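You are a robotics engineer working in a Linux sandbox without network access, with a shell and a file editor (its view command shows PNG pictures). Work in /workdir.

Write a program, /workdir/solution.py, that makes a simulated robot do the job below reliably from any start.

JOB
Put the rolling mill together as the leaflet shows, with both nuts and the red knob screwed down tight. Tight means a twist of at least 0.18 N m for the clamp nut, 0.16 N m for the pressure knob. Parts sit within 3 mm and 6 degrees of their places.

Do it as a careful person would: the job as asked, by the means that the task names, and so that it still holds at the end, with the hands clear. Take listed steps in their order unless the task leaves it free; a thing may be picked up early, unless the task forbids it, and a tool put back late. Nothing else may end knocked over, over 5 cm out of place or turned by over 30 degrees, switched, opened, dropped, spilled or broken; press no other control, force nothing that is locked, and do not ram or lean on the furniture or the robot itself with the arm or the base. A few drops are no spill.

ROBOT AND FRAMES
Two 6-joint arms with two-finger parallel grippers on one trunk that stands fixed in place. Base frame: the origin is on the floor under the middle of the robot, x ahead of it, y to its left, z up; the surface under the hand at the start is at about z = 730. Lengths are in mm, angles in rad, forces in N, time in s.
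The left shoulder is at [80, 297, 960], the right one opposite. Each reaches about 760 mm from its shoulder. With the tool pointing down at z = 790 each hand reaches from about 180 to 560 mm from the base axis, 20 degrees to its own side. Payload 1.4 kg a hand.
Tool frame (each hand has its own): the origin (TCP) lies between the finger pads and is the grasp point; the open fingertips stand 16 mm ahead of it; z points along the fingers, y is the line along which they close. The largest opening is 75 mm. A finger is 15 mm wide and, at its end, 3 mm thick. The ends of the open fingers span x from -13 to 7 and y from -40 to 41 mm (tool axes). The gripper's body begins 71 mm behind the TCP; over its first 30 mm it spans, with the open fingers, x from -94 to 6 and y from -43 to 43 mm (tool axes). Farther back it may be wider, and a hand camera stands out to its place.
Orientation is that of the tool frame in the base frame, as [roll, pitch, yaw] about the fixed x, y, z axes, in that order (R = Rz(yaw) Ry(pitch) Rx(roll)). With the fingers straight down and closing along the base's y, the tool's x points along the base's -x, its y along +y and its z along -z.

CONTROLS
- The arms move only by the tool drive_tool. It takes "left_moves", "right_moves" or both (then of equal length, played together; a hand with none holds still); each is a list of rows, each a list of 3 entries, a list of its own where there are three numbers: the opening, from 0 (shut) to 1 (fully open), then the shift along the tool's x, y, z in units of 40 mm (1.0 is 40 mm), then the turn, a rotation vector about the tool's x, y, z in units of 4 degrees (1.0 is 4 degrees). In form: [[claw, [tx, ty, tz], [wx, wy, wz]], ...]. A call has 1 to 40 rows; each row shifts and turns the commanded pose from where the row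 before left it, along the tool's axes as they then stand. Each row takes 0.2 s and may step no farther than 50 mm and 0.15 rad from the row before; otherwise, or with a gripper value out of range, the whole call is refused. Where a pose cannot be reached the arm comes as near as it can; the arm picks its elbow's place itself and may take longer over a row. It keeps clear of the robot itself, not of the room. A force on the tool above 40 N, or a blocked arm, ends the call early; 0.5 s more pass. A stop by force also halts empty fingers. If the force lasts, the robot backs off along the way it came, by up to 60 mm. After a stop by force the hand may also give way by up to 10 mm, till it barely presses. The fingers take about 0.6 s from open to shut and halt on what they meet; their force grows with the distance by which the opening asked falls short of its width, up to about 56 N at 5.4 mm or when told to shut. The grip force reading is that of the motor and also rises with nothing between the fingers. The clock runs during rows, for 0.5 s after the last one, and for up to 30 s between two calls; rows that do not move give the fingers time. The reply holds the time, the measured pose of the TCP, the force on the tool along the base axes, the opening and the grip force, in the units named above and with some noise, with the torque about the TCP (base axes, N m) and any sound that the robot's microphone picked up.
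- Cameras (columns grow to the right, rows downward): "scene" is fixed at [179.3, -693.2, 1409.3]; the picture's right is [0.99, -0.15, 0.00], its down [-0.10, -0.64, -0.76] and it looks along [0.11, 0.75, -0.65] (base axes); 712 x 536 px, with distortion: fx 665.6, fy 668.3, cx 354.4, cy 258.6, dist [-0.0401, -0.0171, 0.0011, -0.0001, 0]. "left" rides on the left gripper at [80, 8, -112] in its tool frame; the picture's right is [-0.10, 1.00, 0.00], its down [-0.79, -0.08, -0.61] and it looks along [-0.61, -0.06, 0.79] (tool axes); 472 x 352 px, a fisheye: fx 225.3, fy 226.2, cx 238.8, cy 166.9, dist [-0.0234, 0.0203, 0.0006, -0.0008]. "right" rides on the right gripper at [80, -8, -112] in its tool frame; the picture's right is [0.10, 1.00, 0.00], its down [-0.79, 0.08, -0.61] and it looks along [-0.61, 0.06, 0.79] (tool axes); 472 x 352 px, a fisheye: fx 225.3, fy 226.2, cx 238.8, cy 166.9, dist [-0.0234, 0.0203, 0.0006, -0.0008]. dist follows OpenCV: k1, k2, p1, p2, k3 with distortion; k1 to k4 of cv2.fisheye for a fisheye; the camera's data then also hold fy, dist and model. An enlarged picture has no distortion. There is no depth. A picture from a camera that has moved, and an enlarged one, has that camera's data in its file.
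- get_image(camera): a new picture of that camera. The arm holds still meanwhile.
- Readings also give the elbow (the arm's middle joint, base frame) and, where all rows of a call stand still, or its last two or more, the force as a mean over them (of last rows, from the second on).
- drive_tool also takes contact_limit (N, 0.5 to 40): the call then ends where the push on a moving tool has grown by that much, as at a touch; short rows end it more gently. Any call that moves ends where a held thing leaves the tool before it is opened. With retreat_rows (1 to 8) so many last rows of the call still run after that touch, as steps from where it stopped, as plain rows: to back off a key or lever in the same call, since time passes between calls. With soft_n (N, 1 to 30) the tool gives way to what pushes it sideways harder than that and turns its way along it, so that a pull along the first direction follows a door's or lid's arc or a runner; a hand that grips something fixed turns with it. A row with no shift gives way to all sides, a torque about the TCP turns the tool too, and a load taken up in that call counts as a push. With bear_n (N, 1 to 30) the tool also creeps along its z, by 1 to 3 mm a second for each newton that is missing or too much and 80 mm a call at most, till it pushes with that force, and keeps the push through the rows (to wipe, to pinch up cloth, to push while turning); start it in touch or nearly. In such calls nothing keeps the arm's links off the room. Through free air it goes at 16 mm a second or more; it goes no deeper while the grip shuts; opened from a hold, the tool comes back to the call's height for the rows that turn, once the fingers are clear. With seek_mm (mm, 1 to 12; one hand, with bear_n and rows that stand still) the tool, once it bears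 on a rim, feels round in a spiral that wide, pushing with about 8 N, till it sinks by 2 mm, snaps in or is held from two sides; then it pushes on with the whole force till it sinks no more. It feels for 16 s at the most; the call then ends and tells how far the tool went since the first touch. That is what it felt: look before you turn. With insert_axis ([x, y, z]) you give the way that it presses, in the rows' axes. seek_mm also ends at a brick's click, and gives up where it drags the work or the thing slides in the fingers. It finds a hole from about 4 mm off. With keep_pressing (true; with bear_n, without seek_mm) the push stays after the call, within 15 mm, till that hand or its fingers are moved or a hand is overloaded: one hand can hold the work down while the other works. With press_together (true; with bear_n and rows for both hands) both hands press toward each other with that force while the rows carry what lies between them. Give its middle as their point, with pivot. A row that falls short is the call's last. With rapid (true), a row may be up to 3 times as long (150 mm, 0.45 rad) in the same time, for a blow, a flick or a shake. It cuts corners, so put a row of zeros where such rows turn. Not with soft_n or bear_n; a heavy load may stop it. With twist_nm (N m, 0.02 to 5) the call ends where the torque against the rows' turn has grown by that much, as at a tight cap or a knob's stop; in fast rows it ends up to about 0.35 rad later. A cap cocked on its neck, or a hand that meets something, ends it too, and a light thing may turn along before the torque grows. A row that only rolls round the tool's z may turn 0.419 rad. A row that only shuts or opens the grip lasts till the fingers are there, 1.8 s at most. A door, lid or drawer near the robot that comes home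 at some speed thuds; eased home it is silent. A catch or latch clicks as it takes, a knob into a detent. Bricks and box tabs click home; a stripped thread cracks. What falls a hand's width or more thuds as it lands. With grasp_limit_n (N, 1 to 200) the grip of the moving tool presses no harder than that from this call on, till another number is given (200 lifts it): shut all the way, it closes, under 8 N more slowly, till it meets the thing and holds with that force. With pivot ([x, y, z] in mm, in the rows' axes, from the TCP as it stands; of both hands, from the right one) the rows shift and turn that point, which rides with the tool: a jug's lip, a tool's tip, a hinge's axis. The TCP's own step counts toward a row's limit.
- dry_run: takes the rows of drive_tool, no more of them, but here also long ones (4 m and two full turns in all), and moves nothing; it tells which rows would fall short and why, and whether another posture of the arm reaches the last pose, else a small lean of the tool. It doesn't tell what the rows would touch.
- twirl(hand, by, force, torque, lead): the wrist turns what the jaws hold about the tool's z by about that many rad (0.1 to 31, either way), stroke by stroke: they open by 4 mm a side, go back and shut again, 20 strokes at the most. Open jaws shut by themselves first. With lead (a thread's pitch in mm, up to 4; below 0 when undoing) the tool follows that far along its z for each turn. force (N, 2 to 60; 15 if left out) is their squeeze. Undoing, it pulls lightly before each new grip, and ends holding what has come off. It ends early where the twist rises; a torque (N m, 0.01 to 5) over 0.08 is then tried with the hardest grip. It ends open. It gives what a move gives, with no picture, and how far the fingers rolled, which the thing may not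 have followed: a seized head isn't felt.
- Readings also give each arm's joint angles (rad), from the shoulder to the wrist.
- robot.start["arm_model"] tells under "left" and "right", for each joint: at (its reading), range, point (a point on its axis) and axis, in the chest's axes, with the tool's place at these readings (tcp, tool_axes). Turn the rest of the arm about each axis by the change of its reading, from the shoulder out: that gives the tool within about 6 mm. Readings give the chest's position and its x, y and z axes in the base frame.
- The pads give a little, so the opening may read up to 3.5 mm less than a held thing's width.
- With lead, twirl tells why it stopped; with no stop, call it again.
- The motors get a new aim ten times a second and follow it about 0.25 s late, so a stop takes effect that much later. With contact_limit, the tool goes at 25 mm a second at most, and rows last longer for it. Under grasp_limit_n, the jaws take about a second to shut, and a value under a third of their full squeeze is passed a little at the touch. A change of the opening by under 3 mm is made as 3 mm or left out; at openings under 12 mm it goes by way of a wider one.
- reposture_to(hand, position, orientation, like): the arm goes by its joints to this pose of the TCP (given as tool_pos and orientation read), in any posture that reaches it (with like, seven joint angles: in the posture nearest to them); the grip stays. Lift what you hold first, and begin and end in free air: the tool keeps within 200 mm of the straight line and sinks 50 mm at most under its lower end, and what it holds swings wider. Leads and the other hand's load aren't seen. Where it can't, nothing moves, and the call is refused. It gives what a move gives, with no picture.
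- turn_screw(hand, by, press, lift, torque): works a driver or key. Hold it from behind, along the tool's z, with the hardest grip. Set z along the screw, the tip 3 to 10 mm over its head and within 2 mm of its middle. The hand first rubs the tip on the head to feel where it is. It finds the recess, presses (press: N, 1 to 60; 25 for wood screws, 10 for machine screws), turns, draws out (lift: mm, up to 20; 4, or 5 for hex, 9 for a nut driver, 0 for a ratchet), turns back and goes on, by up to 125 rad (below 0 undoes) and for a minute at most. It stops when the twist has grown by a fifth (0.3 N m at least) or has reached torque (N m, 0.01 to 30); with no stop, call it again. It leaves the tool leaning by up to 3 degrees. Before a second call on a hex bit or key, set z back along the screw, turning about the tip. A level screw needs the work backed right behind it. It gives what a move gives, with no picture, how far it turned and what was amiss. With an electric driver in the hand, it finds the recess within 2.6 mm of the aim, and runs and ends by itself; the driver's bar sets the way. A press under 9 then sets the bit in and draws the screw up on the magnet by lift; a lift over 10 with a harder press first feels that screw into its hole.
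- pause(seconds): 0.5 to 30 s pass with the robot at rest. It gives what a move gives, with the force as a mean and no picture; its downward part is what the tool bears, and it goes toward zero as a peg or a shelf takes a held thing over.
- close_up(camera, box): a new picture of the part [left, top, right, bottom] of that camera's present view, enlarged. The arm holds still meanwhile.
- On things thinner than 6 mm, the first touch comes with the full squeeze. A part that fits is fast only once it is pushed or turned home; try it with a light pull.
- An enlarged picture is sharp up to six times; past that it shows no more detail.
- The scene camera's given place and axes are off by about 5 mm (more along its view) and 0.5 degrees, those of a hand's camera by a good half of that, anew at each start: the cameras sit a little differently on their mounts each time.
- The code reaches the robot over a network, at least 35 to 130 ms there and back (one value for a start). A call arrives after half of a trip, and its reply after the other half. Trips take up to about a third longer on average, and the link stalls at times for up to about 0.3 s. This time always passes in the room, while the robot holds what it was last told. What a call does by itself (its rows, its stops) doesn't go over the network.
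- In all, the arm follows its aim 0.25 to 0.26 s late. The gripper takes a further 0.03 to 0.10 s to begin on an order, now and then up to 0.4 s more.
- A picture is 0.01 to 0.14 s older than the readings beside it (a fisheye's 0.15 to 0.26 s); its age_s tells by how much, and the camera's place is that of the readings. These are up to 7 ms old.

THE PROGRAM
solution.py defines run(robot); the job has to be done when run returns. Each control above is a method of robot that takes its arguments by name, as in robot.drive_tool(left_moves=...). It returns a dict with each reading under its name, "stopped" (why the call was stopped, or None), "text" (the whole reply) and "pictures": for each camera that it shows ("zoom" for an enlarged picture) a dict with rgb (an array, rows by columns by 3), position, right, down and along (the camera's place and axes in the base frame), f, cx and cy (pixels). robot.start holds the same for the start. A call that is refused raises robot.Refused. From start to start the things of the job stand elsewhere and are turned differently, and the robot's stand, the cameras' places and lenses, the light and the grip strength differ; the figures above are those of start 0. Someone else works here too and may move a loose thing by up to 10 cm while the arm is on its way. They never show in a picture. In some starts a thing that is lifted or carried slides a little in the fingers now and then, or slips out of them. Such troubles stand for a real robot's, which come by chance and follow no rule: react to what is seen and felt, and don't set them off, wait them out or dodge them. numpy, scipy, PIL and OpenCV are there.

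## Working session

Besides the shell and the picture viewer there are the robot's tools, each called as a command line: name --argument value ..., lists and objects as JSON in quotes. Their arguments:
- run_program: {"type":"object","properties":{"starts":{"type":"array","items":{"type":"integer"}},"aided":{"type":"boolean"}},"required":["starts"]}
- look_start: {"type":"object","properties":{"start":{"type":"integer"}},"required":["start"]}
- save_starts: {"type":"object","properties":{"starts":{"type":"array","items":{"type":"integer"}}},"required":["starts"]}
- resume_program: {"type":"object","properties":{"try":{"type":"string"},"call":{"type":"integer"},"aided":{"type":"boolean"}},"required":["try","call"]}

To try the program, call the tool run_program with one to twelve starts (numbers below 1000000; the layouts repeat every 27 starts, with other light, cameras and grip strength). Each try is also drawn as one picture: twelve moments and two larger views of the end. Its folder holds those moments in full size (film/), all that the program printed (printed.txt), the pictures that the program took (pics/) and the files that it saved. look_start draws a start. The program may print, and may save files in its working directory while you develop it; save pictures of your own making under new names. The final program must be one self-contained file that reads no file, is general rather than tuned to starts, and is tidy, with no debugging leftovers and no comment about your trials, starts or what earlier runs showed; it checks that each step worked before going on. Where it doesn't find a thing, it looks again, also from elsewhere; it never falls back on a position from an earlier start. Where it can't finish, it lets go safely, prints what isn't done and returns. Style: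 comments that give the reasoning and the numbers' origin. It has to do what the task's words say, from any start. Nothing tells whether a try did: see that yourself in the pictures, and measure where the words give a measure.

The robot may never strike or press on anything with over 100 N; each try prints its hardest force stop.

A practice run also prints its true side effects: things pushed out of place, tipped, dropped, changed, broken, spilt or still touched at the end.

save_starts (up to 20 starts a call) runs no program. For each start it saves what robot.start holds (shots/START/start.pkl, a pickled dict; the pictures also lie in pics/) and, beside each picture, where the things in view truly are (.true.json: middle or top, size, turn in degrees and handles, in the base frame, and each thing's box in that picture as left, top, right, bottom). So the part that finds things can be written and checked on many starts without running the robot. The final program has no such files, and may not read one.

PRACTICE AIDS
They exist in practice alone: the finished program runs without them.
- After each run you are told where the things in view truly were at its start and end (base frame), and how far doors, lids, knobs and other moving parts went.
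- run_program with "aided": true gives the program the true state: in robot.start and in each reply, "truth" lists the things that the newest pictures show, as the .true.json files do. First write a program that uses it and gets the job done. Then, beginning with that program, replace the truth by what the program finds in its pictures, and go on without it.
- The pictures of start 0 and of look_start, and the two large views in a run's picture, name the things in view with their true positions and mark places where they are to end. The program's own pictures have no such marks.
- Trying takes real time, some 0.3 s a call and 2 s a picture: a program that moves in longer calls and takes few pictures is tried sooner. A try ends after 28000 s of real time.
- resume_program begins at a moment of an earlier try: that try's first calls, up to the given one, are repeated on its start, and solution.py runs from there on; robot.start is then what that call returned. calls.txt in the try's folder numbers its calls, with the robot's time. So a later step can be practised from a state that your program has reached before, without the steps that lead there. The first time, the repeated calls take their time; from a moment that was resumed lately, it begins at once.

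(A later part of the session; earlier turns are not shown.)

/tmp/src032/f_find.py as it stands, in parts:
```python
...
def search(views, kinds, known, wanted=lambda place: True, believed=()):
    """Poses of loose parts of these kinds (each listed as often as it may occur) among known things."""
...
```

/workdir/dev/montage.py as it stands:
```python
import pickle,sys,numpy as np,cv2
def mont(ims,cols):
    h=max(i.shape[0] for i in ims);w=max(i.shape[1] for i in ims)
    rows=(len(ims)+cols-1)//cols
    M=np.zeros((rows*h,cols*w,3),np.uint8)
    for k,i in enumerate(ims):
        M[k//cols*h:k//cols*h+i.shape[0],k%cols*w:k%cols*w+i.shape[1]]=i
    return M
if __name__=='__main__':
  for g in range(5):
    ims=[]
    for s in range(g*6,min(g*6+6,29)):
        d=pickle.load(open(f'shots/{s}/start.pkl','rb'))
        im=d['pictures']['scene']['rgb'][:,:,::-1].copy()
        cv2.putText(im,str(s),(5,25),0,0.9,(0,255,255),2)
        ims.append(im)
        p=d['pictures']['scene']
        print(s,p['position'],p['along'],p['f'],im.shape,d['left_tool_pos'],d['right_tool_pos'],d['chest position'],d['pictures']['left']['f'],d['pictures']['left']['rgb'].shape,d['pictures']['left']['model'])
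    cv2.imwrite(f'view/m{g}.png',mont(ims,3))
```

```bash
cd /workdir && cat dev/hook_dev.py && cat dev/v.py && wc -l src/*.py
```

```text
import pickle,traceback,sys,time,os,json
np.set_printoptions(precision=1,suppress=True,linewidth=200)
CFG=__CFG__;CFG.update(CFG.get(os.getcwd().split('start')[-1],{}))
SEEN=set();WALL_T={};CLOCK=[0];LOG=open('log.txt','w',buffering=1);COUNT=[0];SHOP=[None];CALLS=[0];T0=time.time()
def pack(v): return dict(png=cv2.imencode('.png',v.rgb)[1],T=v.T,f=v.f,centre=v.centre,blockers=[T for _,T in v.blockers[:3]],arm='')
def tell(m): return 'hand' if m is None else '%s tilt%.0f x%s w%.0f+%.0f s%d @%s'%(m.arm.name[0],np.degrees(np.arccos(-m.tool[2,2])),np.round(m.tool[:3,0],1),m.width,m.opening-m.width,m.slide,m.tool[:3,3].round())
def overlay(view,items):
    im=view.rgb[:,:,::-1].copy()
    for sh,T in items:
        for (u,v) in view.edges(sh,T,3000)[2]: cv2.circle(im,(int(u*16),int(v*16)),9,(255,0,255),-1,cv2.LINE_AA,4)
    return im
def fmt(w):
    if isinstance(w,np.ndarray) and w.shape==(6,) and abs(w[3:]).max()<.7: return str(w*[1,1,1,57.3,57.3,57.3])
    if isinstance(w,(float,np.floating)): return '%.2f'%w
    if isinstance(w,tuple): return ' '.join(map(fmt,w))
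    return str(w)
def note(tag,*w):
    if w and isinstance(w[0],View):
        COUNT[0]+=1;im=overlay(w[0],w[1]);cv2.putText(im,f'{COUNT[0]} {tag}',(3,16),0,.6,(0,255,255),1);os.makedirs('v',exist_ok=True);cv2.imwrite(f'v/{COUNT[0]}.jpg',im)
        pickle.dump(dict(pack(w[0]),blockers=[(NAMES.get(id(s)),T) for s,T in w[0].blockers],items=[(NAMES.get(id(s)),T) for s,T in w[1]]),open(f'v/{COUNT[0]}.pkl','wb'));w=('#%d'%COUNT[0],)+w[2:]
    if tag=='SETBACK' and not isinstance(w[0],Setback): print('CRASH',''.join(traceback.format_exception(w[0])))
    if tag=='route': w=(w[0],' | '.join(tell(a)+' > '+tell(b) for a,b in w[1]))
    print(f'c{CALLS[0]}',tag,*map(fmt,w),file=LOG)
NAMES={id(k.shape):k.name for k in KIT};NAMES.update({id(FRAME):'FRAME',id(GRIPPER_BODY):'body',id(FINGERS[-1]):'f-1',id(FINGERS[1]):'f1',id(LEAFLET):'LEAFLET',id(FIXTURES):'FIXTURES'})
class Counted:
    def __init__(s,r): s.r=r;s.start=r.start;s.Refused=r.Refused;s.last=r.start
    def __getattr__(s,n):
        f=getattr(s.r,n)
        def g(**k):
            CALLS[0]+=1;t=time.time();x=f(**k);s.last=x;WALL_T[n]=WALL_T.get(n,0)+time.time()-t
            if 'clock' in x: CLOCK[0]=x['clock']
            if n=='close_up' and CFG.get('truth') and 'truth' in x and sys._getframe(3).f_code.co_name=='watch' and sys._getframe(5).f_code.co_name=='screw':
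                tr=[(t['name'][-4:],t['centre'],t['yaw'],t['tilt']) for t in x['truth'] if t['centre'][2]>870 and t['name'][-3:] in('nut','nob')]
                if tr: note('TRUTH',tr)
            odd=[l for l in x['text'].split('\n') if l.strip() and not l.startswith(('clock','left_','right_','chest','left joints allow','right joints allow'))] if n!='close_up' else []
            if x.get('stopped') or n in('twirl','reposture_to') or odd and str(odd) not in SEEN: note('REPLY',n,x.get('stopped'),str(odd)[:400])
            if CALLS[0]<3: SEEN.add(str(odd))
            return x
        return g
class Dev(Fitter):
    def inspect(s,spot,radius,suspect=None):
        views,found=super().inspect(spot,radius,suspect)
        for v in views: note('inspect',v,[(p.kind.shape,p.T) for p in found])
        note('found',spot.round(),radius,[(p.kind.name,p.T[:3,3].round(),p.T[2,:3].round(2)) for p in found],'%.0f'%(time.time()-T0));return views,found
    def verify(s,part,depth=0.0):
        super().verify(part,depth);sights=[]
        for _ in range(CFG.get('extra_views',0)):
            with contextlib.suppress(Setback): sights.append(s.go_see(s.busy,part.T[:3,3],(210,260,320),40,sights,part));s.measure(s.busy,part)
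    def make_room(s,seats): save(s,-1);super().make_room(seats)
    def install(s,seat):
        k=SEATS.index(seat)
        if k>CFG.get('last',15): return False
        if k in CFG.get('skip',[]): return True
        if not seat.part: save(s,k)
        ok=super().install(seat)
        if not ok: print('FAILED',k);CFG['skip']=CFG.get('skip',[])+[k]
        return ok or not(any(a.held for a in s.arms) or k<7 or k==12 or CFG.get('strict'))
    def survey(s,*a):
        views=super().survey(*a)
        pickle.dump(dict(views=[pack(v) for v in views],bases=[a.base for a in s.arms],cal=[(a.offsets,a.mount) for a in s.arms]),open('survey.pkl','wb'))
        note('survey',len(s.parts),'missing',[k.name for k in dict.fromkeys(KIT) if sum(p.kind is k for p in s.parts)<KIT.count(k)],len(s.hunches),'%.0f'%(time.time()-T0))
def save(shop,k):
    A=[{n:v for n,v in a.__dict__.items() if n not in('robot','reply','lens','held','partner')} for a in shop.arms]
    pickle.dump(dict(arms=A,leaflet=shop.scenery[-1][1],hunches=shop.hunches,step=k,parts=[(p.kind.name,p.T,p.sure,None if p.seat is None else SEATS.index(p.seat)) for p in shop.parts]),open(f'state{k}.pkl','wb'))
    note('STEP',k,SEATS[k].kind.name if k<16 else 'end','real %.0f cpu %.0f sim %.0f'%(time.time()-T0,time.process_time(),CLOCK[0]),{n:round(v) for n,v in WALL_T.items()})
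SEATS=leaflet_steps();leaflet_steps=lambda:SEATS
_run=run;Fitter=Dev
def run(robot):
  try:
    _run(Counted(robot));note('FINISHED',CLOCK[0],time.time()-T0)
  except Exception: traceback.print_exc(file=sys.stdout)
import sys,cv2
sys.path.insert(0,'/workdir/dev')
from montage import mont
run=sys.argv[1];ims=[cv2.imread(f'/workdir/runs/{run}/v/{n}.jpg') for n in sys.argv[2:]]
cv2.imwrite('/workdir/view/a.png',mont(ims,min(3,len(ims))))
   227 src/a_geom.py
   227 src/b_view.py
   197 src/c_parts.py
   283 src/d_robot.py
   138 src/e_room.py
   286 src/f_find.py
   233 src/f_plan.py
   298 src/g_shop.py
   558 src/h_work.py
  2447 total
```

```bash
cd /workdir && ls runs/032_start76/pics | grep -v zoom | head; ls runs/032_start76/pics | grep true | head -3; tail -3 runs/032_start76/calls.txt; for s in 76 68 69 53 31 38 51 30; do echo $s; grep -n "#" runs/032_start$s/log.txt | tail -2 | cut -c1-150; done; grep -A40 "STEP 12" runs/032_start76/log.txt | cut -c1-150 | head -50
```

```text
000_left.json
000_left.png
000_right.json
000_right.png
000_scene.json
000_scene.png
1070 2571.8 s close_up
1071 2572.0 s close_up
1072 2578.8 s drive_tool
76
863:c1070 bearing #411 0.69 413.19 [ 2.7 -1.2  0.1  0.3 -0.3 -0.6]
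864:c1071 fit #412 0.87 421.96 [ 0.2 -0.6 -1.  -0.3 -0.3 -0.1]
68
1174:c1416 bearing #537 0.58 951.56 [ 0.7  0.1  0.4  0.1 -0.5 -0. ]
1175:c1417 fit #538 0.82 497.98 [ 0.4 -0.1 -0.7 -0.3 -0.1  0.6]
69
1041:c1221 bearing #488 0.66 956.89 [-1.6  0.8  1.9  0.6  0.  -0.6]
1042:c1222 fit #489 0.80 443.25 [ 0.2 -1.   0.5 -0.2 -0.8 -0.6]
53
910:c1168 bearing #461 0.70 484.18 [ 0.4 -1.1 -0.   0.2 -0.1 -0.1]
911:c1169 fit #462 0.86 420.95 [ 0.3 -1.2 -1.2 -0.5 -0.3 -0. ]
31
911:c1123 bearing #443 0.76 427.55 [ 0.9 -1.7 -0.3  0.3 -0.1 -0.4]
912:c1124 fit #444 0.90 422.26 [-0.1 -0.2 -1.  -0.3 -0.1 -0.1]
38
1213:c1462 bearing #568 0.68 577.55 [-0.1 -0.   0.8  0.1  0.1 -0. ]
1214:c1463 fit #569 0.77 406.84 [-0.1  0.2 -0.2 -0.4 -0.2  0.8]
51
1191:c1385 bearing #540 0.68 546.79 [ 0.7 -1.8 -1.6  0.2 -0.1 -0.3]
1192:c1386 fit #541 0.85 422.59 [-0.2  0.4  1.7  0.  -0.2 -0.2]
30
1067:c1366 bearing #532 0.64 922.54 [ 0.2  0.7  2.2  0.7 -0.  -0.7]
1068:c1367 fit #533 0.80 444.31 [-0.3 -1.5  0.9 -0.3 -0.9 -0.3]
c701 STEP 12 bridge plate real 3395 cpu 297 sim 1689 {'drive_tool': 2576, 'close_up': 332}
c706 inspect #286
c706 inspect #287
c706 found [ -38. -249.   15.] 78.62 [('bridge plate', array([ -36., -248.,   13.]), array([ 0., -0.,  1.]))] 3413
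c706 route bridge plate r tilt15 x[ 0.  -1.  -0.3] w58+17 s0 @[ -36. -250.   21.] > r tilt15 x[-0.  -1.  -0.3] w58+16 s0 @[ -0.  -2. 135.]
c708 fit #288 0.93 475.40 [ 2.9 -0.8 -2.   0.4  0.2 -0.2]
c710 fit #289 0.93 469.75 [-0.7  1.7 -0.3 -0.  -0.   0.2]
c710 near [3.2 1.8 1.5]
c712 fit #290 0.93 465.44 [ 0.4  0.  -0.4 -0.1 -0.1  0. ]
c712 near [1.1 3.  1.9]
c713 SAG right None [297.0, 406.0, 2319.0, 405.0, 276.0, 1268.0] [-0.7, -2.5, -3.6, 2.6, 2.2, 1.6]
c714 fit #291 0.93 467.77 [ 0.5 -0.6  0.4  0.   0.  -0.1]
c714 near [0.3 0.4 0.9]
c715 width 57.80 58
c718 fit #292 0.89 464.07 [-0.2  0.4 -0.   0.1 -0.1 -0.2]
c720 fit #293 0.89 462.75 [-0.  -0.  -0.  -0.1  0.2  0.1]
c721 bearing #294 0.63 494.27 [ 0.3  0.9  1.3  0.1  0.  -0.3]
c723 SAG right bridge plate [814.0, 690.0, 1174.0, 1149.0, 208.0, 739.0] [0.6, -20.8, -17.3, -8.5, 0.7, 0.9]
c724 fit #295 0.89 464.02 [ 0. -0. -0. -0. -0. -0.]
c725 bearing #296 0.60 415.36 [ 1.4  0.2 -0.8  0.2 -0.2  0.2]
c725 lined up [-0.1  0.7  3.9  0.1  0.  -0.3] [  0.2   0.4  -2.9 -19.7   1.9  15.7]
c726 advance 17.00 [ 0.9  0.4  5.3  0.3 -0.4 -0.4]
c728 advance 17.00 [ 1.3 -0.3  1.2  0.  -0.3 -0.1]
c729 advance 36.91 [ 0.3  0.5  3.1  0.2 -0.5  0.1]
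c730 advance 36.91 [ 0.4  0.9  0.3  0.2 -0.4  0. ]
c731 fit #297 0.85 443.98 [ 0.  0. -0. -0. -0.  0.]
c732 bearing #298 0.60 269.79 [ 0.6 -0.7 -0.2 -0.3  0.1 -0.3]
c732 end [-0.3  0.6  0.3  0.5 -0.5  0.4]
c736 bearing #299 0.64 280.07 [ 0.7 -1.1 -0.2  0.   0.  -0. ]
c737 fit #300 0.82 457.60 [-0.2  0.8 -0.2  0.3  0.   0.3]
c737 measure 0.82 457.60 [-0.2  0.2  0.5  0.3  0.   0.3] 0.98
c737 STEP 13 clamp nut real 3543 cpu 304 sim 1769 {'drive_tool': 2700, 'close_up': 348}
c741 inspect #301
c741 inspect #302
c741 found [  72. -378.   -1.] 31.79 [('clamp nut', array([  69., -380.,   -1.]), array([ 0., -0.,  1.]))] 3570
c741 route clamp nut r tilt30 x[0.2 0.9 0.5] w24+22 s0 @[  69. -379.   10.] > r tilt30 x[ 0.8 -0.4  0.5] w24+16 s0 @[ 21. -44. 158.]
c743 fit #303 0.96 189.43 [ 0.7  0.1  1.2  0.4 -0.1  0. ]
c745 fit #304 0.94 176.76 [ 0.5  0.9 -0.4  0.   0.4  0. ]
c745 near [2.  1.6 0.4]
c747 fit #305 0.94 183.14 [ 0.2 -0.1 -0.8 -1.7 -0.7  0. ]
c747 near [0.9 1.6 0.3]
```

```bash
cd /workdir && cat dev/montage.py && cat runs/032_start76/pics/995_zoom.json && cat > dev/endpics.py <<'E'
import sys,re,glob,cv2
sys.path.insert(0,'/workdir/dev')
from montage import mont
ims=[]
for d in sorted(glob.glob(f'/workdir/runs/{sys.argv[1]}_start*')):
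    L=open(d+'/log.txt').read().split('\n')
    i=max(j for j,l in enumerate(L) if ' STEP 10 ' in l)
    n=[re.search(r'#(\d+)',l).group(1) for l in L[:i] if 'bearing #' in l][-1]
    m=[re.search(r'#(\d+)',l).group(1) for l in L if 'bearing #' in l][-1]
    for k in (n,m):
        im=cv2.imread(f'{d}/v/{k}.jpg');im=cv2.resize(im,(320,320));cv2.putText(im,d.split('start')[-1],(3,310),0,.7,(0,255,255),2);ims.append(im)
cv2.imwrite('/workdir/view/a.png',mont(ims,4))
E
python dev/endpics.py 032
```

```text
import pickle,sys,numpy as np,cv2
def mont(ims,cols):
    h=max(i.shape[0] for i in ims);w=max(i.shape[1] for i in ims)
    rows=(len(ims)+cols-1)//cols
    M=np.zeros((rows*h,cols*w,3),np.uint8)
    for k,i in enumerate(ims):
        M[k//cols*h:k//cols*h+i.shape[0],k%cols*w:k%cols*w+i.shape[1]]=i
    return M
if __name__=='__main__':
  for g in range(5):
    ims=[]
    for s in range(g*6,min(g*6+6,29)):
        d=pickle.load(open(f'shots/{s}/start.pkl','rb'))
        im=d['pictures']['scene']['rgb'][:,:,::-1].copy()
        cv2.putText(im,str(s),(5,25),0,0.9,(0,255,255),2)
        ims.append(im)
        p=d['pictures']['scene']
        print(s,p['position'],p['along'],p['f'],im.shape,d['left_tool_pos'],d['right_tool_pos'],d['chest position'],d['pictures']['left']['f'],d['pictures']['left']['rgb'].shape,d['pictures']['left']['model'])
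    cv2.imwrite(f'view/m{g}.png',mont(ims,3))
{"position": [313.5, 0.4, 1001.4], "right": [-0.9557, 0.2925, 0.0345], "down": [0.2485, 0.7381, 0.6272], "along": [0.158, 0.6079, -0.7782], "f": 1738.3, "cx": 234.3, "cy": 329.5, "age_s": 0.207}
```

View /workdir/view/a.png

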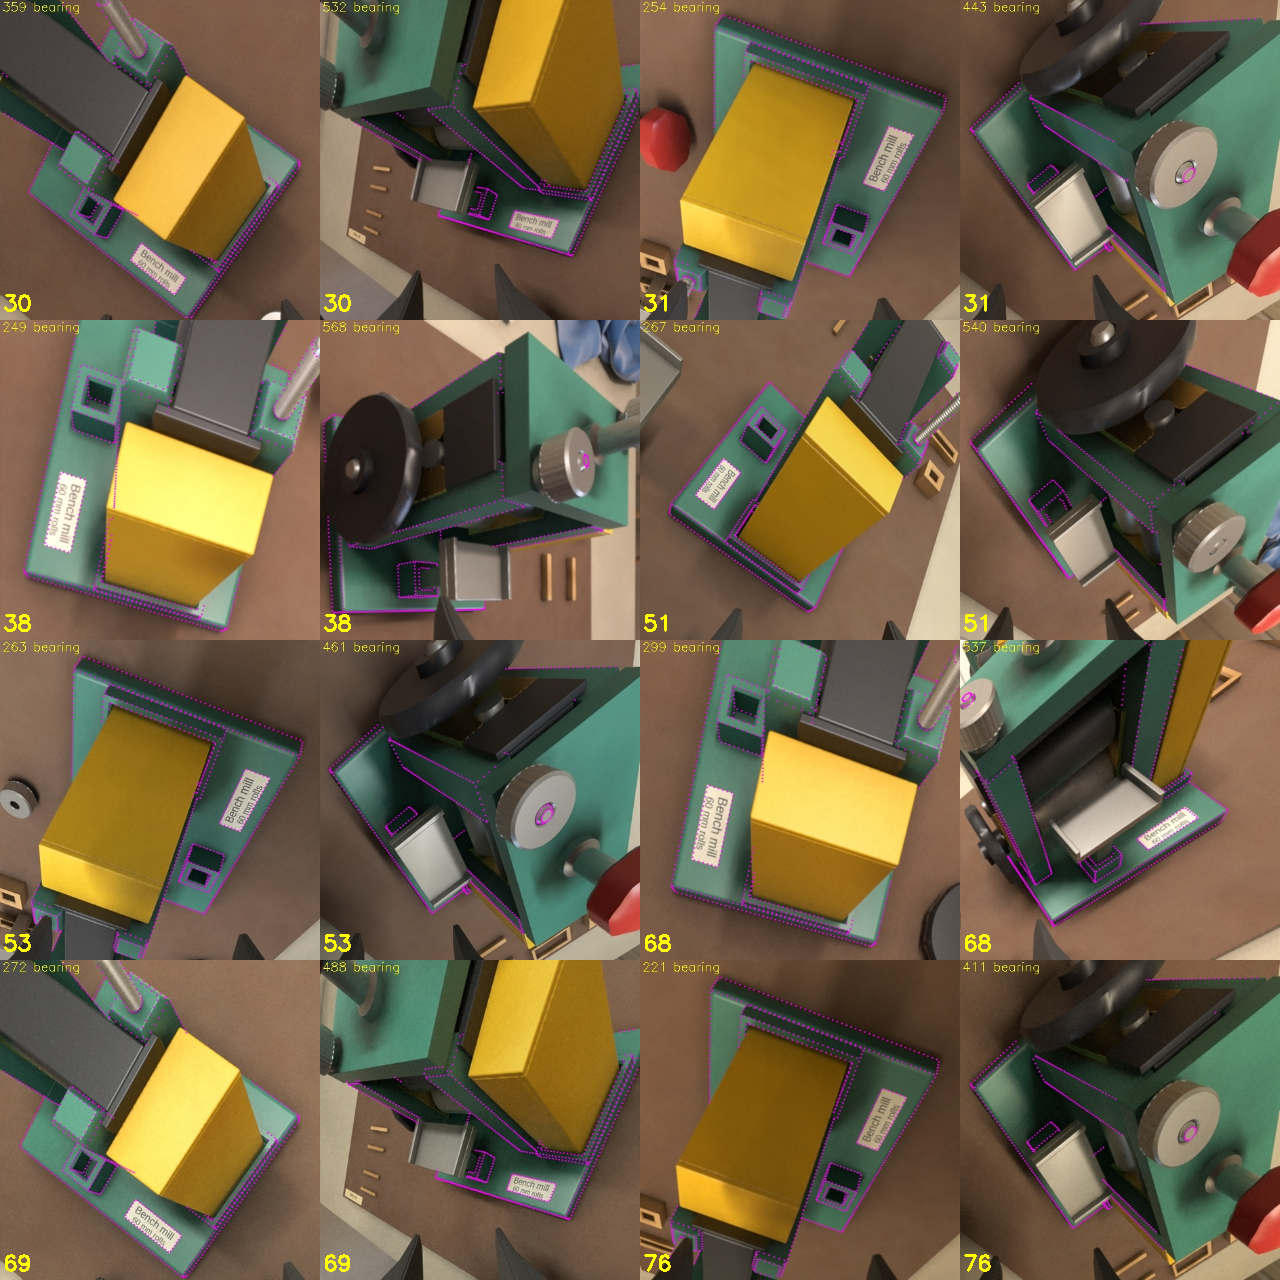

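```bash
cd /workdir && sed -n 1,290p src/h_work.py
```

```text
# ----------------------------------------------------------------------------------------------
# The assembly: find a part, take it, line it up by sight, put it in, and see that it sits.
# ----------------------------------------------------------------------------------------------

STROKE_STEP = 8                                   # degrees a row: just under the 0.15 rad that a row may turn
TWIST_MARGIN = 0.12                               # N m beyond the job's figure, for what the arm's friction hides


def note(*words):
    pass


class Fitter(Shop):
    def __init__(self, robot):
        super().__init__(robot)
        self.failures = []                        # tool poses at which something went wrong in the present step
        self.busy = self.arms[0]
        # A picture that shows nothing of what is sought can leave a fit without data; that is one more setback.
        self.troubles = (Setback, robot.Refused, ArithmeticError, LookupError, ValueError, StopIteration, cv2.error)

    # -- choosing

    def find(self, seat):
        """A loose part for a seat, seen from close by."""
        kind = seat.kind
        for slant in (None, 35, 10):
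            if slant:
                self.survey(slant)
            for _ in range(30):
                known = [part for part in self.loose() if part.kind is kind]
                colour = 'grey' if kind.colour == 'dark' else kind.colour
                hunches = [place for other, place in self.hunches if other == colour]
                # A part that was only seen from afar may have been taken for another of its colour.
                alike = [part for part in self.loose() if not part.sure and part.kind.colour in (colour, kind.colour)]
                if any(part.sure for part in known):
                    return next(part for part in known if part.sure)
                if len(known) > 1:
                    self.check_on(min(known, key=lambda part: (self.route(part, seat, direct=True)[0], norm(part.T[:3, 3]))))
                elif known or alike and len(hunches) < 3:
                    self.check_on((known or alike)[0])
                elif hunches:
                    self.inspect(hunches[0], 60)
                else:
                    break
        raise Setback(f'no {kind.name} was found')

    def check_on(self, part):
        """Looks where a part should be and, if nothing is there, as far round as it may have been moved."""
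        spot, radius = apply(part.T, part.kind.shape.middle), part.kind.shape.radius
        if not self.inspect(spot, radius + 18, part)[1]:
            self.inspect(spot, radius + 110)

    def free_poses(self, part, rests, keep_off):
        """Ways to set a part down, each with the toll of its rest, at the places on the mat with the most room."""
        kind, spots = part.kind, np.array([(x, y, 0.0) for x in range(-130, 131, 10) for y in range(-320, 301, 10)])
        others = [apply(T, shape.skin) for shape, T in self.things([part]) if shape not in (TABLE, MAT, WALL)]
        taken = cKDTree(np.vstack([*others, *keep_off, MAT.point[MAT.point[:, 2] > 1]])[:, :2])
        room = np.minimum(taken.query(spots[:, :2])[0] - min(kind.shape.radius, 36),
                          1.5 * np.minimum(spots - MAT.low, MAT.high - spots)[:, :2].min(1) - 30)
        merit, found = np.where(room > 8, np.minimum(room, 50) - norm(spots, axis=1) / 20, -np.inf), []
        while len(found) < 7 and np.isfinite(merit.max()):
            found.append(spots[merit.argmax()])
            merit[norm(spots - found[-1], axis=1) < 80] = -np.inf
        poses = [(shifted(pose(rot_z(yaw)) @ rest, spot), toll)
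                 for spot in found for rest, toll in rests for yaw in range(0, kind.period(rest), 30)]
        return [(T, toll) for T, toll in poses if taken.query(apply(T, kind.shape.skin)[:, :2])[0].min() > 8]

    def route(self, part, seat, ignoring=(), keep_off=(), direct=False, via=None):
        """Cost and legs of the best way to get a part to a seat or, with none, just out of the way.

        direct allows no layover; via names the one stop that a held part is to be taken to."""
        kind, grips = part.kind, grips_of(part.kind)
        obstacles = [self.obstacles(arm, [part, *ignoring], alone=True) for arm in self.arms]
        holder = next((k for k, arm in enumerate(self.arms) if arm.held is part), None)
        own = grips if holder is None else [inv(part.grip)[None], np.array([part.width]), np.zeros(1)]

        def stop(T, grips, **role):
            return Stop(kind, T, self.arms, obstacles, grips, self.failures, **role)

        def ends(grips):
            first = stop(part.T, grips, way=part.way_out()) if holder is None else InHand(holder, grips)
            return first, [stop(seat.T, grips, seat=seat, goal=True)] if seat else []

        if via:
            return best_route([InHand(holder, own), stop(via.T, own, seat=via.seat, goal=True)], own[2], 1)
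        first, last = ends(own)
        cost, legs = best_route([first, *last], own[2], 1)
        if cost > 14 and not direct:
            rests, slides, poses = list(zip(kind.rests[:kind.steady], itertools.count(5))), (0,), []
            if holder is not None:
                # However it has come to hang in the hand, there has to be some way to get rid of it.
                rests.append((kind.resting((self.arms[holder].tool() @ part.grip)[:3, :3]), 20))
                poses = [(part.T, 25)] if apply(part.T, kind.shape.hull)[:, 2].min() < 10 else []
            if holder is not None or first.cramped():
                more = odd_grips(kind, part.T, self.arms, obstacles) if holder is None else own
                grips, slides = [np.concatenate(pair) for pair in zip(grips, more)] or grips, (0, 4, 8)
                first, last = ends(grips)
            # What is put aside stays well away from the mill, where hands will need the room.
            poses += self.free_poses(part, rests, keep_off if seat else [*keep_off, lathe([(60, 0), (130, 0)], at=(0, -20, 0))])
            layovers = [stop(T, grips, slides=slides, toll=toll, goal=not seat) for T, toll in poses]
            cost, legs = best_route([first, *layovers, *last], grips[2], 4)
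            # Near the ground the hand can tilt through 75 degrees only, so a part may have to tip the last bit by itself.
            for degrees in (15, 28):
                if not legs and all(np.isfinite(end.cost).any() for end in (first, *last)):
                    slanted = [stop(T, grips, slides=slides, toll=level.toll + 8, goal=not seat, tips_to=level)
                               for level in layovers[:150] for T in kind.slants(level.T, degrees)]
                    cost, legs = best_route([first, *layovers, *slanted, *last], grips[2], 4)
        return cost, legs

    def in_the_way(self, part, points, radii=0.0, margin=4.0):
        """The other loose parts that come within a margin of some balls, the nearest first."""
        gaps = {other: Obstacles([(other.kind.shape, other.T)]).clearance(points, radii)
                for other in self.loose() if other is not part}
        return sorted((other for other in gaps if gaps[other] < margin), key=gaps.get)

    def plan(self, part, seat, keep_off, depth=0):
        """The next leg on a part's way, as (part, take, leave): its own, or that of a part that must make room.

        There are no moves for a part that first needs a closer look."""
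        if not part.sure and part.grip is None:
            return part, None, None
        skin = part.kind.shape.skin
        swept = [apply(seat.T, skin) + by for by in stations_on([np.zeros(3), *seat.way], 8)] if seat else []
        blockers = self.in_the_way(part, np.vstack(swept)) if seat else []
        if part.grip is None:
            blockers += self.in_the_way(part, apply(part.T, skin) + 12 * Z, margin=-1.5)
        legs = [] if blockers else self.route(part, seat, keep_off=keep_off)[1]
        if legs:
            return part, *legs[0]
        if part.grip is not None and seat:
            return self.plan(part, None, keep_off + swept, depth)
        if not blockers:
            for move in sum(self.route(part, seat, self.loose(), keep_off)[1], []):
                if move and (move.stop.seat or move.stop.T is part.T):
                    centres, radii = swept_by(move)
                    blockers += self.in_the_way(part, centres, radii)
                    swept.append(centres[centres[:, 2] - radii < 125])
        for blocker in blockers if depth < 2 and part.grip is None else ():
            with contextlib.suppress(Setback):
                return self.plan(blocker, None, keep_off + swept, depth + 1)
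        part.sure = False
        raise Setback(f'no way to take the {part.kind.name} was found')

    # -- handling

    def look_at(self, arm, part, T, margin):
        """A picture of a part at a pose, with all that may hide some of it."""
        shape = part.kind.shape
        view = arm.look(apply(T, shape.hull + np.sign(shape.hull - shape.middle) * margin))
        view.blockers += [(FRAME, HERE), (BENCH, arm.base)]
        view.blockers += [(p.kind.shape, p.T) for p in self.parts if p is not part and p.grip is None]
        if part.kind.colour != 'green':
            # Edges of the frame run close beside the part's own, and would draw the fit to them.
            view.slopes = [slope * ~grown(view.greens(), -2)[..., None] for slope in view.slopes]
        return view

    def watch(self, arm, part, reach):
        """Fits a lying part anew from where the hand is, so that the arm's own errors drop out."""
        T, match, length = part.refit(self.look_at(arm, part, part.T, reach / 2), part.T, stiffness(reach / 2.5, 2.5), reach)
        if length < 25:
            return                                  # hidden from here: the last sight of it has to do
        if match < 0.4:
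            raise Setback(f'the {part.kind.name} is not where it was')
        part.T = T

    def feel(self, arm):
        """Fits the held part in the hand.  The pads fix it along their closing line; it may have slid between them."""
        part = arm.held
        if arm.opening < part.width - 7:
            raise Setback(f'the {part.kind.name} is not in the hand')
        view, tool = self.look_at(arm, part, arm.tool() @ part.grip, 4), arm.tool()
        expected = tool @ part.grip
        swivels = np.outer([-0.3, -0.12, 0.12, 0.3], Y)
        for turns, degrees in ((swivels, [3, 8, 3]), (itertools.product((-0.22, 0, 0.22), (-0.7, -0.35, 0, 0.35, 0.7), (-0.25, 0, 0.25)), [8, 20, 8])):
            tries = [turned(expected, rot(tool[:3, :3] @ turn), apply(tool, 8 * Z)) for turn in turns]
            T, match, length = part.refit(view, expected, stiffness([4, 1.5, 4], degrees, tool[:3, :3]), 7, tries)
            if length < 40 or coverage(view, part.kind.shape, T) < 0.3:
                return
            if match > 0.55:
                break
        if match < 0.35:
            raise Setback(f'the {part.kind.name} cannot be made out in the hand')
        part.grip = inv(tool) @ right_way_round(part.kind, T, [view], 50)
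        if gap(tool @ part.grip, T)[1] > 90:
            raise Setback(f'the {part.kind.name} is the other way round')

    def take_bearing(self, arm, near):
        """Corrects the arm's pose, for its present posture, by a sight of the frame."""
        points = FRAME.point[norm(FRAME.point - near, axis=1) < 110]
        view = arm.look(points[np.isin(np.arange(len(points)), np.argsort(-apply(inv(arm.camera()), points)[:, 2])[:-len(points) // 10])])
        view.blockers += [(p.kind.shape, p.T if p.grip is None else arm.tool() @ p.grip) for p in self.parts]
        view.blockers.append((BENCH, arm.base))
        T, match, length = follow_up(view, FRAME, HERE, stiffness(3, 0.7), 6)
        if match < 0.4 and length > 250:            # the frame stands loose, and may have been shifted
            match, T = sight_frame(view, HERE, 25)
        note('bearing', view, [(FRAME, T)], match, length, offset(T, HERE))
        if match > 0.4 and length > 60:
            arm.base = inv(T) @ arm.base

    def close_in(self, arm, part, hold, by, within):
        """Corrects the open hand's place by sight until it is within these limits (tool axes) of a hold, or off it by some shift."""
        for attempt in range(3):
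            self.watch(arm, part, 6)
            miss = abs(apply(inv(arm.tool()), (part.T @ hold)[:3, 3] + by))
            note('near', miss)
            if (miss < np.array(within) * (1 + attempt / 3)).all():
                return
            if attempt < 2:
                arm.settle(shifted(part.T @ hold, by), 5)
        if norm(miss) > 5 + norm(by) / 4:
            raise Setback(f'the hand did not get round the {part.kind.name}')

    def get_round(self, arm, part, hold, back, spare):
        """Brings the open fingers round a part, from a way back."""
        self.park(arm.partner)
        self.travel(arm, arm.reach(shifted(part.T @ hold, back)))
        self.watch(arm, part, 10)
        arm.way_out = [shifted(part.T @ hold, back)]
        # Stop with the fingertips just short of the part and see that they will pass it.
        short = min(40, 24 - apply(inv(hold), part.kind.shape.skin)[:, 2].min()) * unit(back)
        for by, within in ((short, (4, spare / 4, 8)), (np.zeros(3), (1.6, 2.5, 1.6))):
            arm.glide(shifted(part.T @ hold, by), 5)
            self.close_in(arm, part, hold, by, within)

    def take(self, part, move):
        arm, kind = move.arm, part.kind
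        hold = inv(part.T) @ move.tool
        arm.asked_opening = move.opening
        try:
            self.get_round(arm, part, hold, move.back, move.opening - move.width)
            arm.jaws(0, 5)
            note('width', arm.opening, move.width)
            if abs(arm.opening - move.width + 2) > 5:
                arm.jaws(move.opening)
                raise Setback(f'the fingers did not close squarely on the {kind.name}')
        except Setback:
            self.failures.append(move.tool)
            part.sure = False
            raise
        # Closing squares the part to the pads, and centres it between them.
        grip = inv(arm.tool()) @ part.T
        span = next(direction for direction, width in kind.spans if width == move.width)
        lines = np.vstack([s * grip[:3, :3] @ kind.twins[:, :3, :3] @ span for s in BOTH])
        part.grip = turned(grip, swing(lines[lines[:, 1].argmax()], Y), 8 * Z)
        part.grip[1, 3] = 0
        arm.held, part.width, part.lodged = part, move.width, None
        arm.way_out = [shifted(arm.tool(), corner) for corner in move.stop.way]
        self.back_out(arm)
        self.feel(arm)

    def locate(self, arm, seat):
        """The held part's pose, by sight of it and, at a seat, of the frame."""
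        self.feel(arm)
        if seat:
            self.take_bearing(arm, seat.T[:3, 3])
        return arm.tool() @ arm.held.grip

    def line_up(self, arm, goal, way, seat):
        """Brings the held part's leading end onto the line along which it goes on from a pose."""
        nose = pose(p=way * (arm.held.kind.shape.hull @ way).max())
        for attempt in range(4):
            arm.settle(goal @ inv(arm.held.grip))
            miss = offset(self.locate(arm, seat) @ nose, goal @ nose)
            note('lined up', miss, arm.sag * 1000)
            if not seat or norm(np.cross(miss[:3], way)) < 1.0 + 0.2 * attempt and norm(miss[3:]) < 0.025:
                break

    def advance(self, arm, goal, way):
        """Moves the held part along a way to a pose; False where something stops it short.

        The arm is a spring of 0.2 to 0.5 N/mm, so aiming 12 mm on pushes with 6 N at the most."""
        end = goal @ inv(arm.held.grip)
        length = (end - arm.tool())[:3, 3] @ way
        for done in [*np.arange(17, length - 8, 35), length]:
            target = shifted(end, (done - length) * way)
            arm.follow(arm.line(target, 2.5 if done <= 25 else 4))
            for push in (4, 8, 12, None):
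                behind = (target - arm.tool())[:3, 3] @ way
                note('advance', done, offset(arm.tool(), target))
                if behind < (2.5 if done == length else 4.5):
                    break
                if push is None:
                    return False
                if behind > 4.5 and done <= 25 and push < 12:
                    self.feel_round(arm, shifted(target, (4 - behind) * way), way, 2 + push / 2)
                    arm.glide(target, 2.5)
                else:
                    arm.shake(shifted(target, push * way), 3)
```

```bash
cd /workdir && sed -n 290,560p src/h_work.py
```

```text
                    arm.shake(shifted(target, push * way), 3)
        return True

    @staticmethod
    def feel_round(arm, centre, way, radius):
        """Rubs the part lightly over what it has met, in a widening spiral, so that it can drop in."""
        t = np.sqrt(np.linspace(0, 1, 36))
        spiral = t[:, None] * np.c_[radius * np.cos(5 * np.pi * t), radius * np.sin(5 * np.pi * t), 2 * t]
        arm.follow(arm.reach(np.array([shifted(centre, by) for by in spiral @ swing(Z, way).T])), 0)

    def press_home(self, move, goal, way):
        """The part may have given way in the fingers, so only a sight tells whether it is home; False if far from it."""
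        arm, seat = move.arm, move.stop.seat
        # What goes in from above sinks the last of the way by itself; what goes onto a shaft stays where it is left.
        within = 3 if move.slide or seat.twist else 1.5 if way[2] < -0.5 else 0.8
        for attempt in range(3):
            behind = (goal - self.locate(arm, seat))[:3, 3] @ way
            note('end', offset(arm.tool() @ arm.held.grip, goal))
            if behind < within or attempt == 2:
                return behind < 5
            arm.shake(shifted(arm.tool(), min(behind + within, 8) * way), 3)

    def leave(self, move):
        arm, stop, part = move.arm, move.stop, move.arm.held
        place = move.tool @ part.grip
        corners = [corner for corner in stop.way[::-1] if not move.slide or corner[2] > move.slide + 5] + [move.slide * Z]
        entering = stop.seat.lean @ place if stop.seat else place
        poses = [shifted(entering, corner) for corner in corners[:-1]] + [shifted(place, corners[-1])]
        self.travel(arm, arm.reach(poses[0] @ inv(part.grip)))
        arm.way_out = [arm.tool()]
        if stop.seat:
            self.locate(arm, stop.seat)
        arm.glide(poses[1] @ inv(part.grip), 6)
        for hover, goal, way in zip(poses[1:], poses[2:], map(unit, np.diff(corners[1:], axis=0))):
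            arm.way_out.insert(0, hover @ inv(part.grip))
            # If it will not go in where it seems to be lined up, the sight may be a little off: try round about.
            for aside in ((0, 0), (0, 0), (1, 1), (-1, -1), (1, -1), (-1, 1)):
                aside = swing(Z, way)[:, :2] @ aside
                self.line_up(arm, shifted(hover, aside), way, stop.seat)
                there = self.advance(arm, shifted(goal, aside), way)
                if not stop.seat or there and (goal is not poses[-1] or self.press_home(move, goal, way)):
                    break
                note('jam', offset(arm.tool() @ part.grip, goal))
                arm.glide(hover @ inv(part.grip), 4)
            else:
                self.failures += [move.tool] * 2
                raise Setback(f'the {part.kind.name} does not go in')
        self.let_go(arm, move)
        part.T, part.seat, part.sure, self.busy = place, stop.seat, False, arm
        if stop.seat:
            stop.seat.part = part
        self.back_out(arm)

    def let_go(self, arm, move):
        part = arm.held
        part.T, part.grip, arm.held = arm.tool() @ part.grip, None, None
        if not move.slide:
            arm.jaws(0, 2)                          # with the springs slack, what is under it takes its weight
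        arm.jaws(move.opening)
        arm.way_out = [shifted(arm.tool(), move.back)]

    # -- screwing

    def best_arc(self, part, opening):
        """The arm, and its holds in clockwise order, for a long stroke on a nut or the knob with the hand little tilted."""
        spins, best = np.array([pose(rot_z(-angle)) for angle in range(0, 720, STROKE_STEP)]), (0, None, None)
        for arm, tilt in itertools.product(self.arms, range(-45, 46, 15)):
            obstacles = self.obstacles(arm, [part], alone=True)
            # The middle of the part's head lies 7 mm inside the fingertips.
            holds = spins @ pose(rot_y(tilt), part.kind.head * Z) @ pose(DOWN, 9 * Z)
            low, high = (arm.reach(shifted(part.seat.T, height * Z) @ holds) for height in (-TURNS * part.kind.pitch, 20))
            free = [min(joint_room(a), joint_room(b)) > 0.12 and obstacles.arm_clearance(arm, a, opening, cap=3) > 1.5
                    for a, b in zip(low[:len(spins) // 2], high)] * 2
            first = 0
            for k in range(len(free)):
                first = first if free[k] else k + 1
                if (merit := (k - first) * (1 - abs(tilt) / 90)) > best[0]:
                    best = (merit, arm, holds[first:k + 1])
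        if best[0] < 2:
            raise Setback(f'no arm can turn the {part.kind.name}')
        note('arc', best[1].name, len(best[2]) * STROKE_STEP, math.degrees(math.acos(-best[2][0][2, 2])))
        return best[1:]

    def screw(self, part):
        """Turns a nut or the knob down, stroke by stroke, until it holds out against the twist asked for."""
        opening = part.kind.spans[0][1] + 14
        arm, arc = self.best_arc(part, opening)
        self.busy, arm.asked_opening, at, strokes = arm, opening, len(arc) // 2, 0
        part.T = pose(p=part.T[:3, 3])
        self.get_round(arm, part, arc[at], 30 * unit(Z - arc[at][:3, 2]), 14)
        arm.way_out = []
        try:
            # Half as many turns again as the thread has are enough.
            while strokes * (len(arc) - 1) * STROKE_STEP < 1.5 * 360 * TURNS:
                part.T = pose(p=part.T[:3, 3])
                arm.follow(arm.reach(part.T @ arc[at::-1]), 2)
                self.close_in(arm, part, arc[0], np.zeros(3), (3, 4, 2.5))
                arm.jaws(0, 2, grasp_limit_n=part.kind.squeeze)
                # Closing has centred the hand on the part along the fingers' line.
                tool = arm.tool()
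                axis = apply(tool, apply(inv(tool), part.T[:3, 3]) * [1, 0, 1])
                stroke = arm.reach(np.array([turned(tool, rot_z(-k * STROKE_STEP), axis) for k in range(1, len(arc))]))
                tight = arm.twist(stroke, part.seat.twist + TWIST_MARGIN)
                note('STROKE', strokes, part.T[:3, 3], tight, arm.opening, arm.reply[arm.name + '_ft_torque'], gap(tool, arm.tool())[1])
                arm.jaws(opening, 1)
                if tight:
                    return
                strokes, at = strokes + 1, len(arc) - 1
            raise Setback(f'the {part.kind.name} turns without getting tight')
        finally:
            arm.jaws(opening, 2, grasp_limit_n=200)
            arm.way_out = [shifted(arm.tool(), 35 * unit(Z - arm.tool()[:3, 2]))]
            self.back_out(arm)

    # -- checking

    def measure(self, arm, part):
        """A part's pose in its seat, by sight of it and of the frame; None where it cannot be made out."""
        seat = part.seat
        self.take_bearing(arm, seat.T[:3, 3])
        view = self.look_at(arm, part, part.T, 12)
        T, match, length = part.refit(view, part.T, stiffness(5, 3), 12)
        # One picture gives the distance to 3 mm only, but the guides hold the part to its way in within about 1 mm.
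        sight, across = unit(T[:3, 3] - view.T[:3, 3]), swing(Z, seat.way[0])[:, :2]
        nearer = (sight @ across) @ ((T - seat.T)[:3, 3] @ across) / (norm(sight @ across) ** 2 + 1 / 3 ** 2)
        T = part.kind.nearest(shifted(right_way_round(part.kind, T, [view], 50), -nearer * sight), seat.T)
        note('measure', match, length, offset(T, seat.T), nearer)
        return T if match > 0.55 and length > 40 and abs(nearer) < 7 else None

    def verify(self, part, depth=0.0):
        """Sees that a part is in its seat, at least as deep as given; if need be from other sides as well."""
        seat, sights, seen = part.seat, [], None
        for attempt, arm in enumerate([self.busy] * 3 + [self.busy.partner]):
            # Mostly the view of the hand that has just let go will do, but the guard's top has to be seen.
            if attempt or seat.kind is GUARD or norm(arm.tool()[:3, 3] - seat.T[:3, 3]) > 150:
                try:
                    self.park(arm.partner)
                    sights.append(self.go_see(arm, seat.T[:3, 3], (210, 260, 320), 45, sights, part))
                except Setback:
                    continue
            T = self.measure(arm, part)
            if T is not None:
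                miss, seen = offset(T, seat.T), T
                # The job allows 3 mm and 6 degrees; the rest is for the error of the sight.
                if max(miss[:3] @ unit(seat.way[0]) + depth, norm(np.cross(miss[:3], unit(seat.way[0]))) - 1.2) < 2 \
                        and norm(miss[3:]) < math.radians(4.5):
                    part.T = shifted(seat.T, min(0, miss[2]) * Z) if seat.twist else seat.T
                    return
        if not depth:
            seat.part, part.seat = None, None
            if seen is not None:
                part.T, part.sure, part.lodged = seen, True, seat
        raise Setback(f'the {part.kind.name} does not sit in its place')

    # -- one step of the leaflet

    def carry(self, part, seat):
        """Makes the next move on a part's way: it, or one that is in its way, is looked at or carried somewhere."""
        moved, take, leave = self.plan(part, seat, [])
        if not leave:
            self.check_on(moved)
            return
        note('route', moved.kind.name, [(take, leave)])
        if take:
            self.take(moved, take)
            legs = self.route(moved, None, via=leave.stop)[1]
            if not legs:
                return
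            leave = legs[0][1]
        self.leave(leave)
        if not moved.seat and not leave.stop.tips_to:
            self.watch(leave.arm, moved, 8)
            moved.sure = True

    def held(self):
        return next((arm.held for arm in self.arms if arm.held), None)

    def hemmed_in(self, part, seats):
        """Whether a part will be hard to get at when its turn comes, with the mill built up that far."""
        before = seats[:max(k for k, seat in enumerate(seats) if seat.kind is part.kind)]
        obstacles = [self.obstacles(arm, self.loose(), True, [(s.kind.shape, s.T) for s in before]) for arm in self.arms]
        return Stop(part.kind, part.T, self.arms, obstacles, grips_of(part.kind), []).cramped()

    def make_room(self, seats):
        """Moves aside what lies behind or beside the frame, while the hands can still get at it."""
        for _ in range(8):
            try:
                late = [part for part in self.loose() if norm(part.T[:3, 3]) < 230 and KIT.index(part.kind) > KIT.index(YOKE)]
                part = self.held() or next((part for part in late if self.hemmed_in(part, seats)), None)
                if part is None:
                    return
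                self.carry(part, None)
            except self.troubles as setback:
                self.recover(setback)

    def install(self, seat):
        """Fills a seat, and tells whether that was seen to have worked."""
        setbacks, self.failures = 0, []
        for _ in range(45):
            try:
                if seat.part is None:
                    part = self.held() or self.find(seat)
                    self.carry(part, seat if part.kind is seat.kind else None)
                    continue
                self.verify(seat.part)
                if seat.twist:
                    self.screw(seat.part)
                    self.verify(seat.part, TURNS * seat.kind.pitch)
                return True
            except self.troubles as setback:
                self.recover(setback)
                setbacks += 1
                if setbacks == 12:
                    break
        return False

    def recover(self, setback):
        """Finds out whether a hand has lost its part, and gets both hands out into the open."""
        print(setback)
        note('SETBACK', setback)
        for arm in self.arms:
            with contextlib.suppress(*self.troubles):
                part = arm.held
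                if part:
                    arm.drive([arm.q + arm.lead(arm.q)] * 5)
                    if arm.opening < part.width - 7:
                        below = (arm.tool() @ part.grip)[:3, 3] * [1, 1, 0]
                        part.T, part.grip, part.sure, arm.held = shifted(part.kind.rests[0], below), None, False, None
                self.back_out(arm)

    def manages(self, action, *arguments):
        """Tries something up to three times, and tells whether it went through."""
        for _ in range(3):
            try:
                action(*arguments)
                return True
            except self.troubles as setback:
                self.recover(setback)
        return False

    def withdraw(self, arm):
        """Sets down what a hand still holds, and folds its arm away."""
        if arm.held:
            self.leave(self.plan(arm.held, None, [])[2])
        self.park(arm)

    def assemble(self, seats):
        """Goes through the leaflet's steps until one fails, and returns the seats that were seen to be filled."""
        # Some parts sit loosely, where later steps may shift them: look again before they are covered, and at the end.
        again = {GUARD: (GEAR,), None: (GUARD, WHEEL, REST)}
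        done = set()
        for step in [*seats, None]:
            for seat in [seat for seat in seats if seat.kind in again.get(step and step.kind, ()) or seat is step]:
                done.discard(seat)
                if not self.install(seat):
                    return done
                done.add(seat)
        return done


def run(robot):
    fitter, seats, done = Fitter(robot), leaflet_steps(), ()
    if fitter.manages(fitter.get_bearings) and fitter.manages(fitter.survey):
        fitter.make_room(seats)
        done = fitter.assemble(seats)
    for arm in fitter.arms:
        fitter.manages(fitter.withdraw, arm)
    left = [seat.kind.name for seat in seats if seat not in done]
    print('Not done: ' + ', '.join(left) if left else 'The mill is together, and its nuts and knob are tight.')
```

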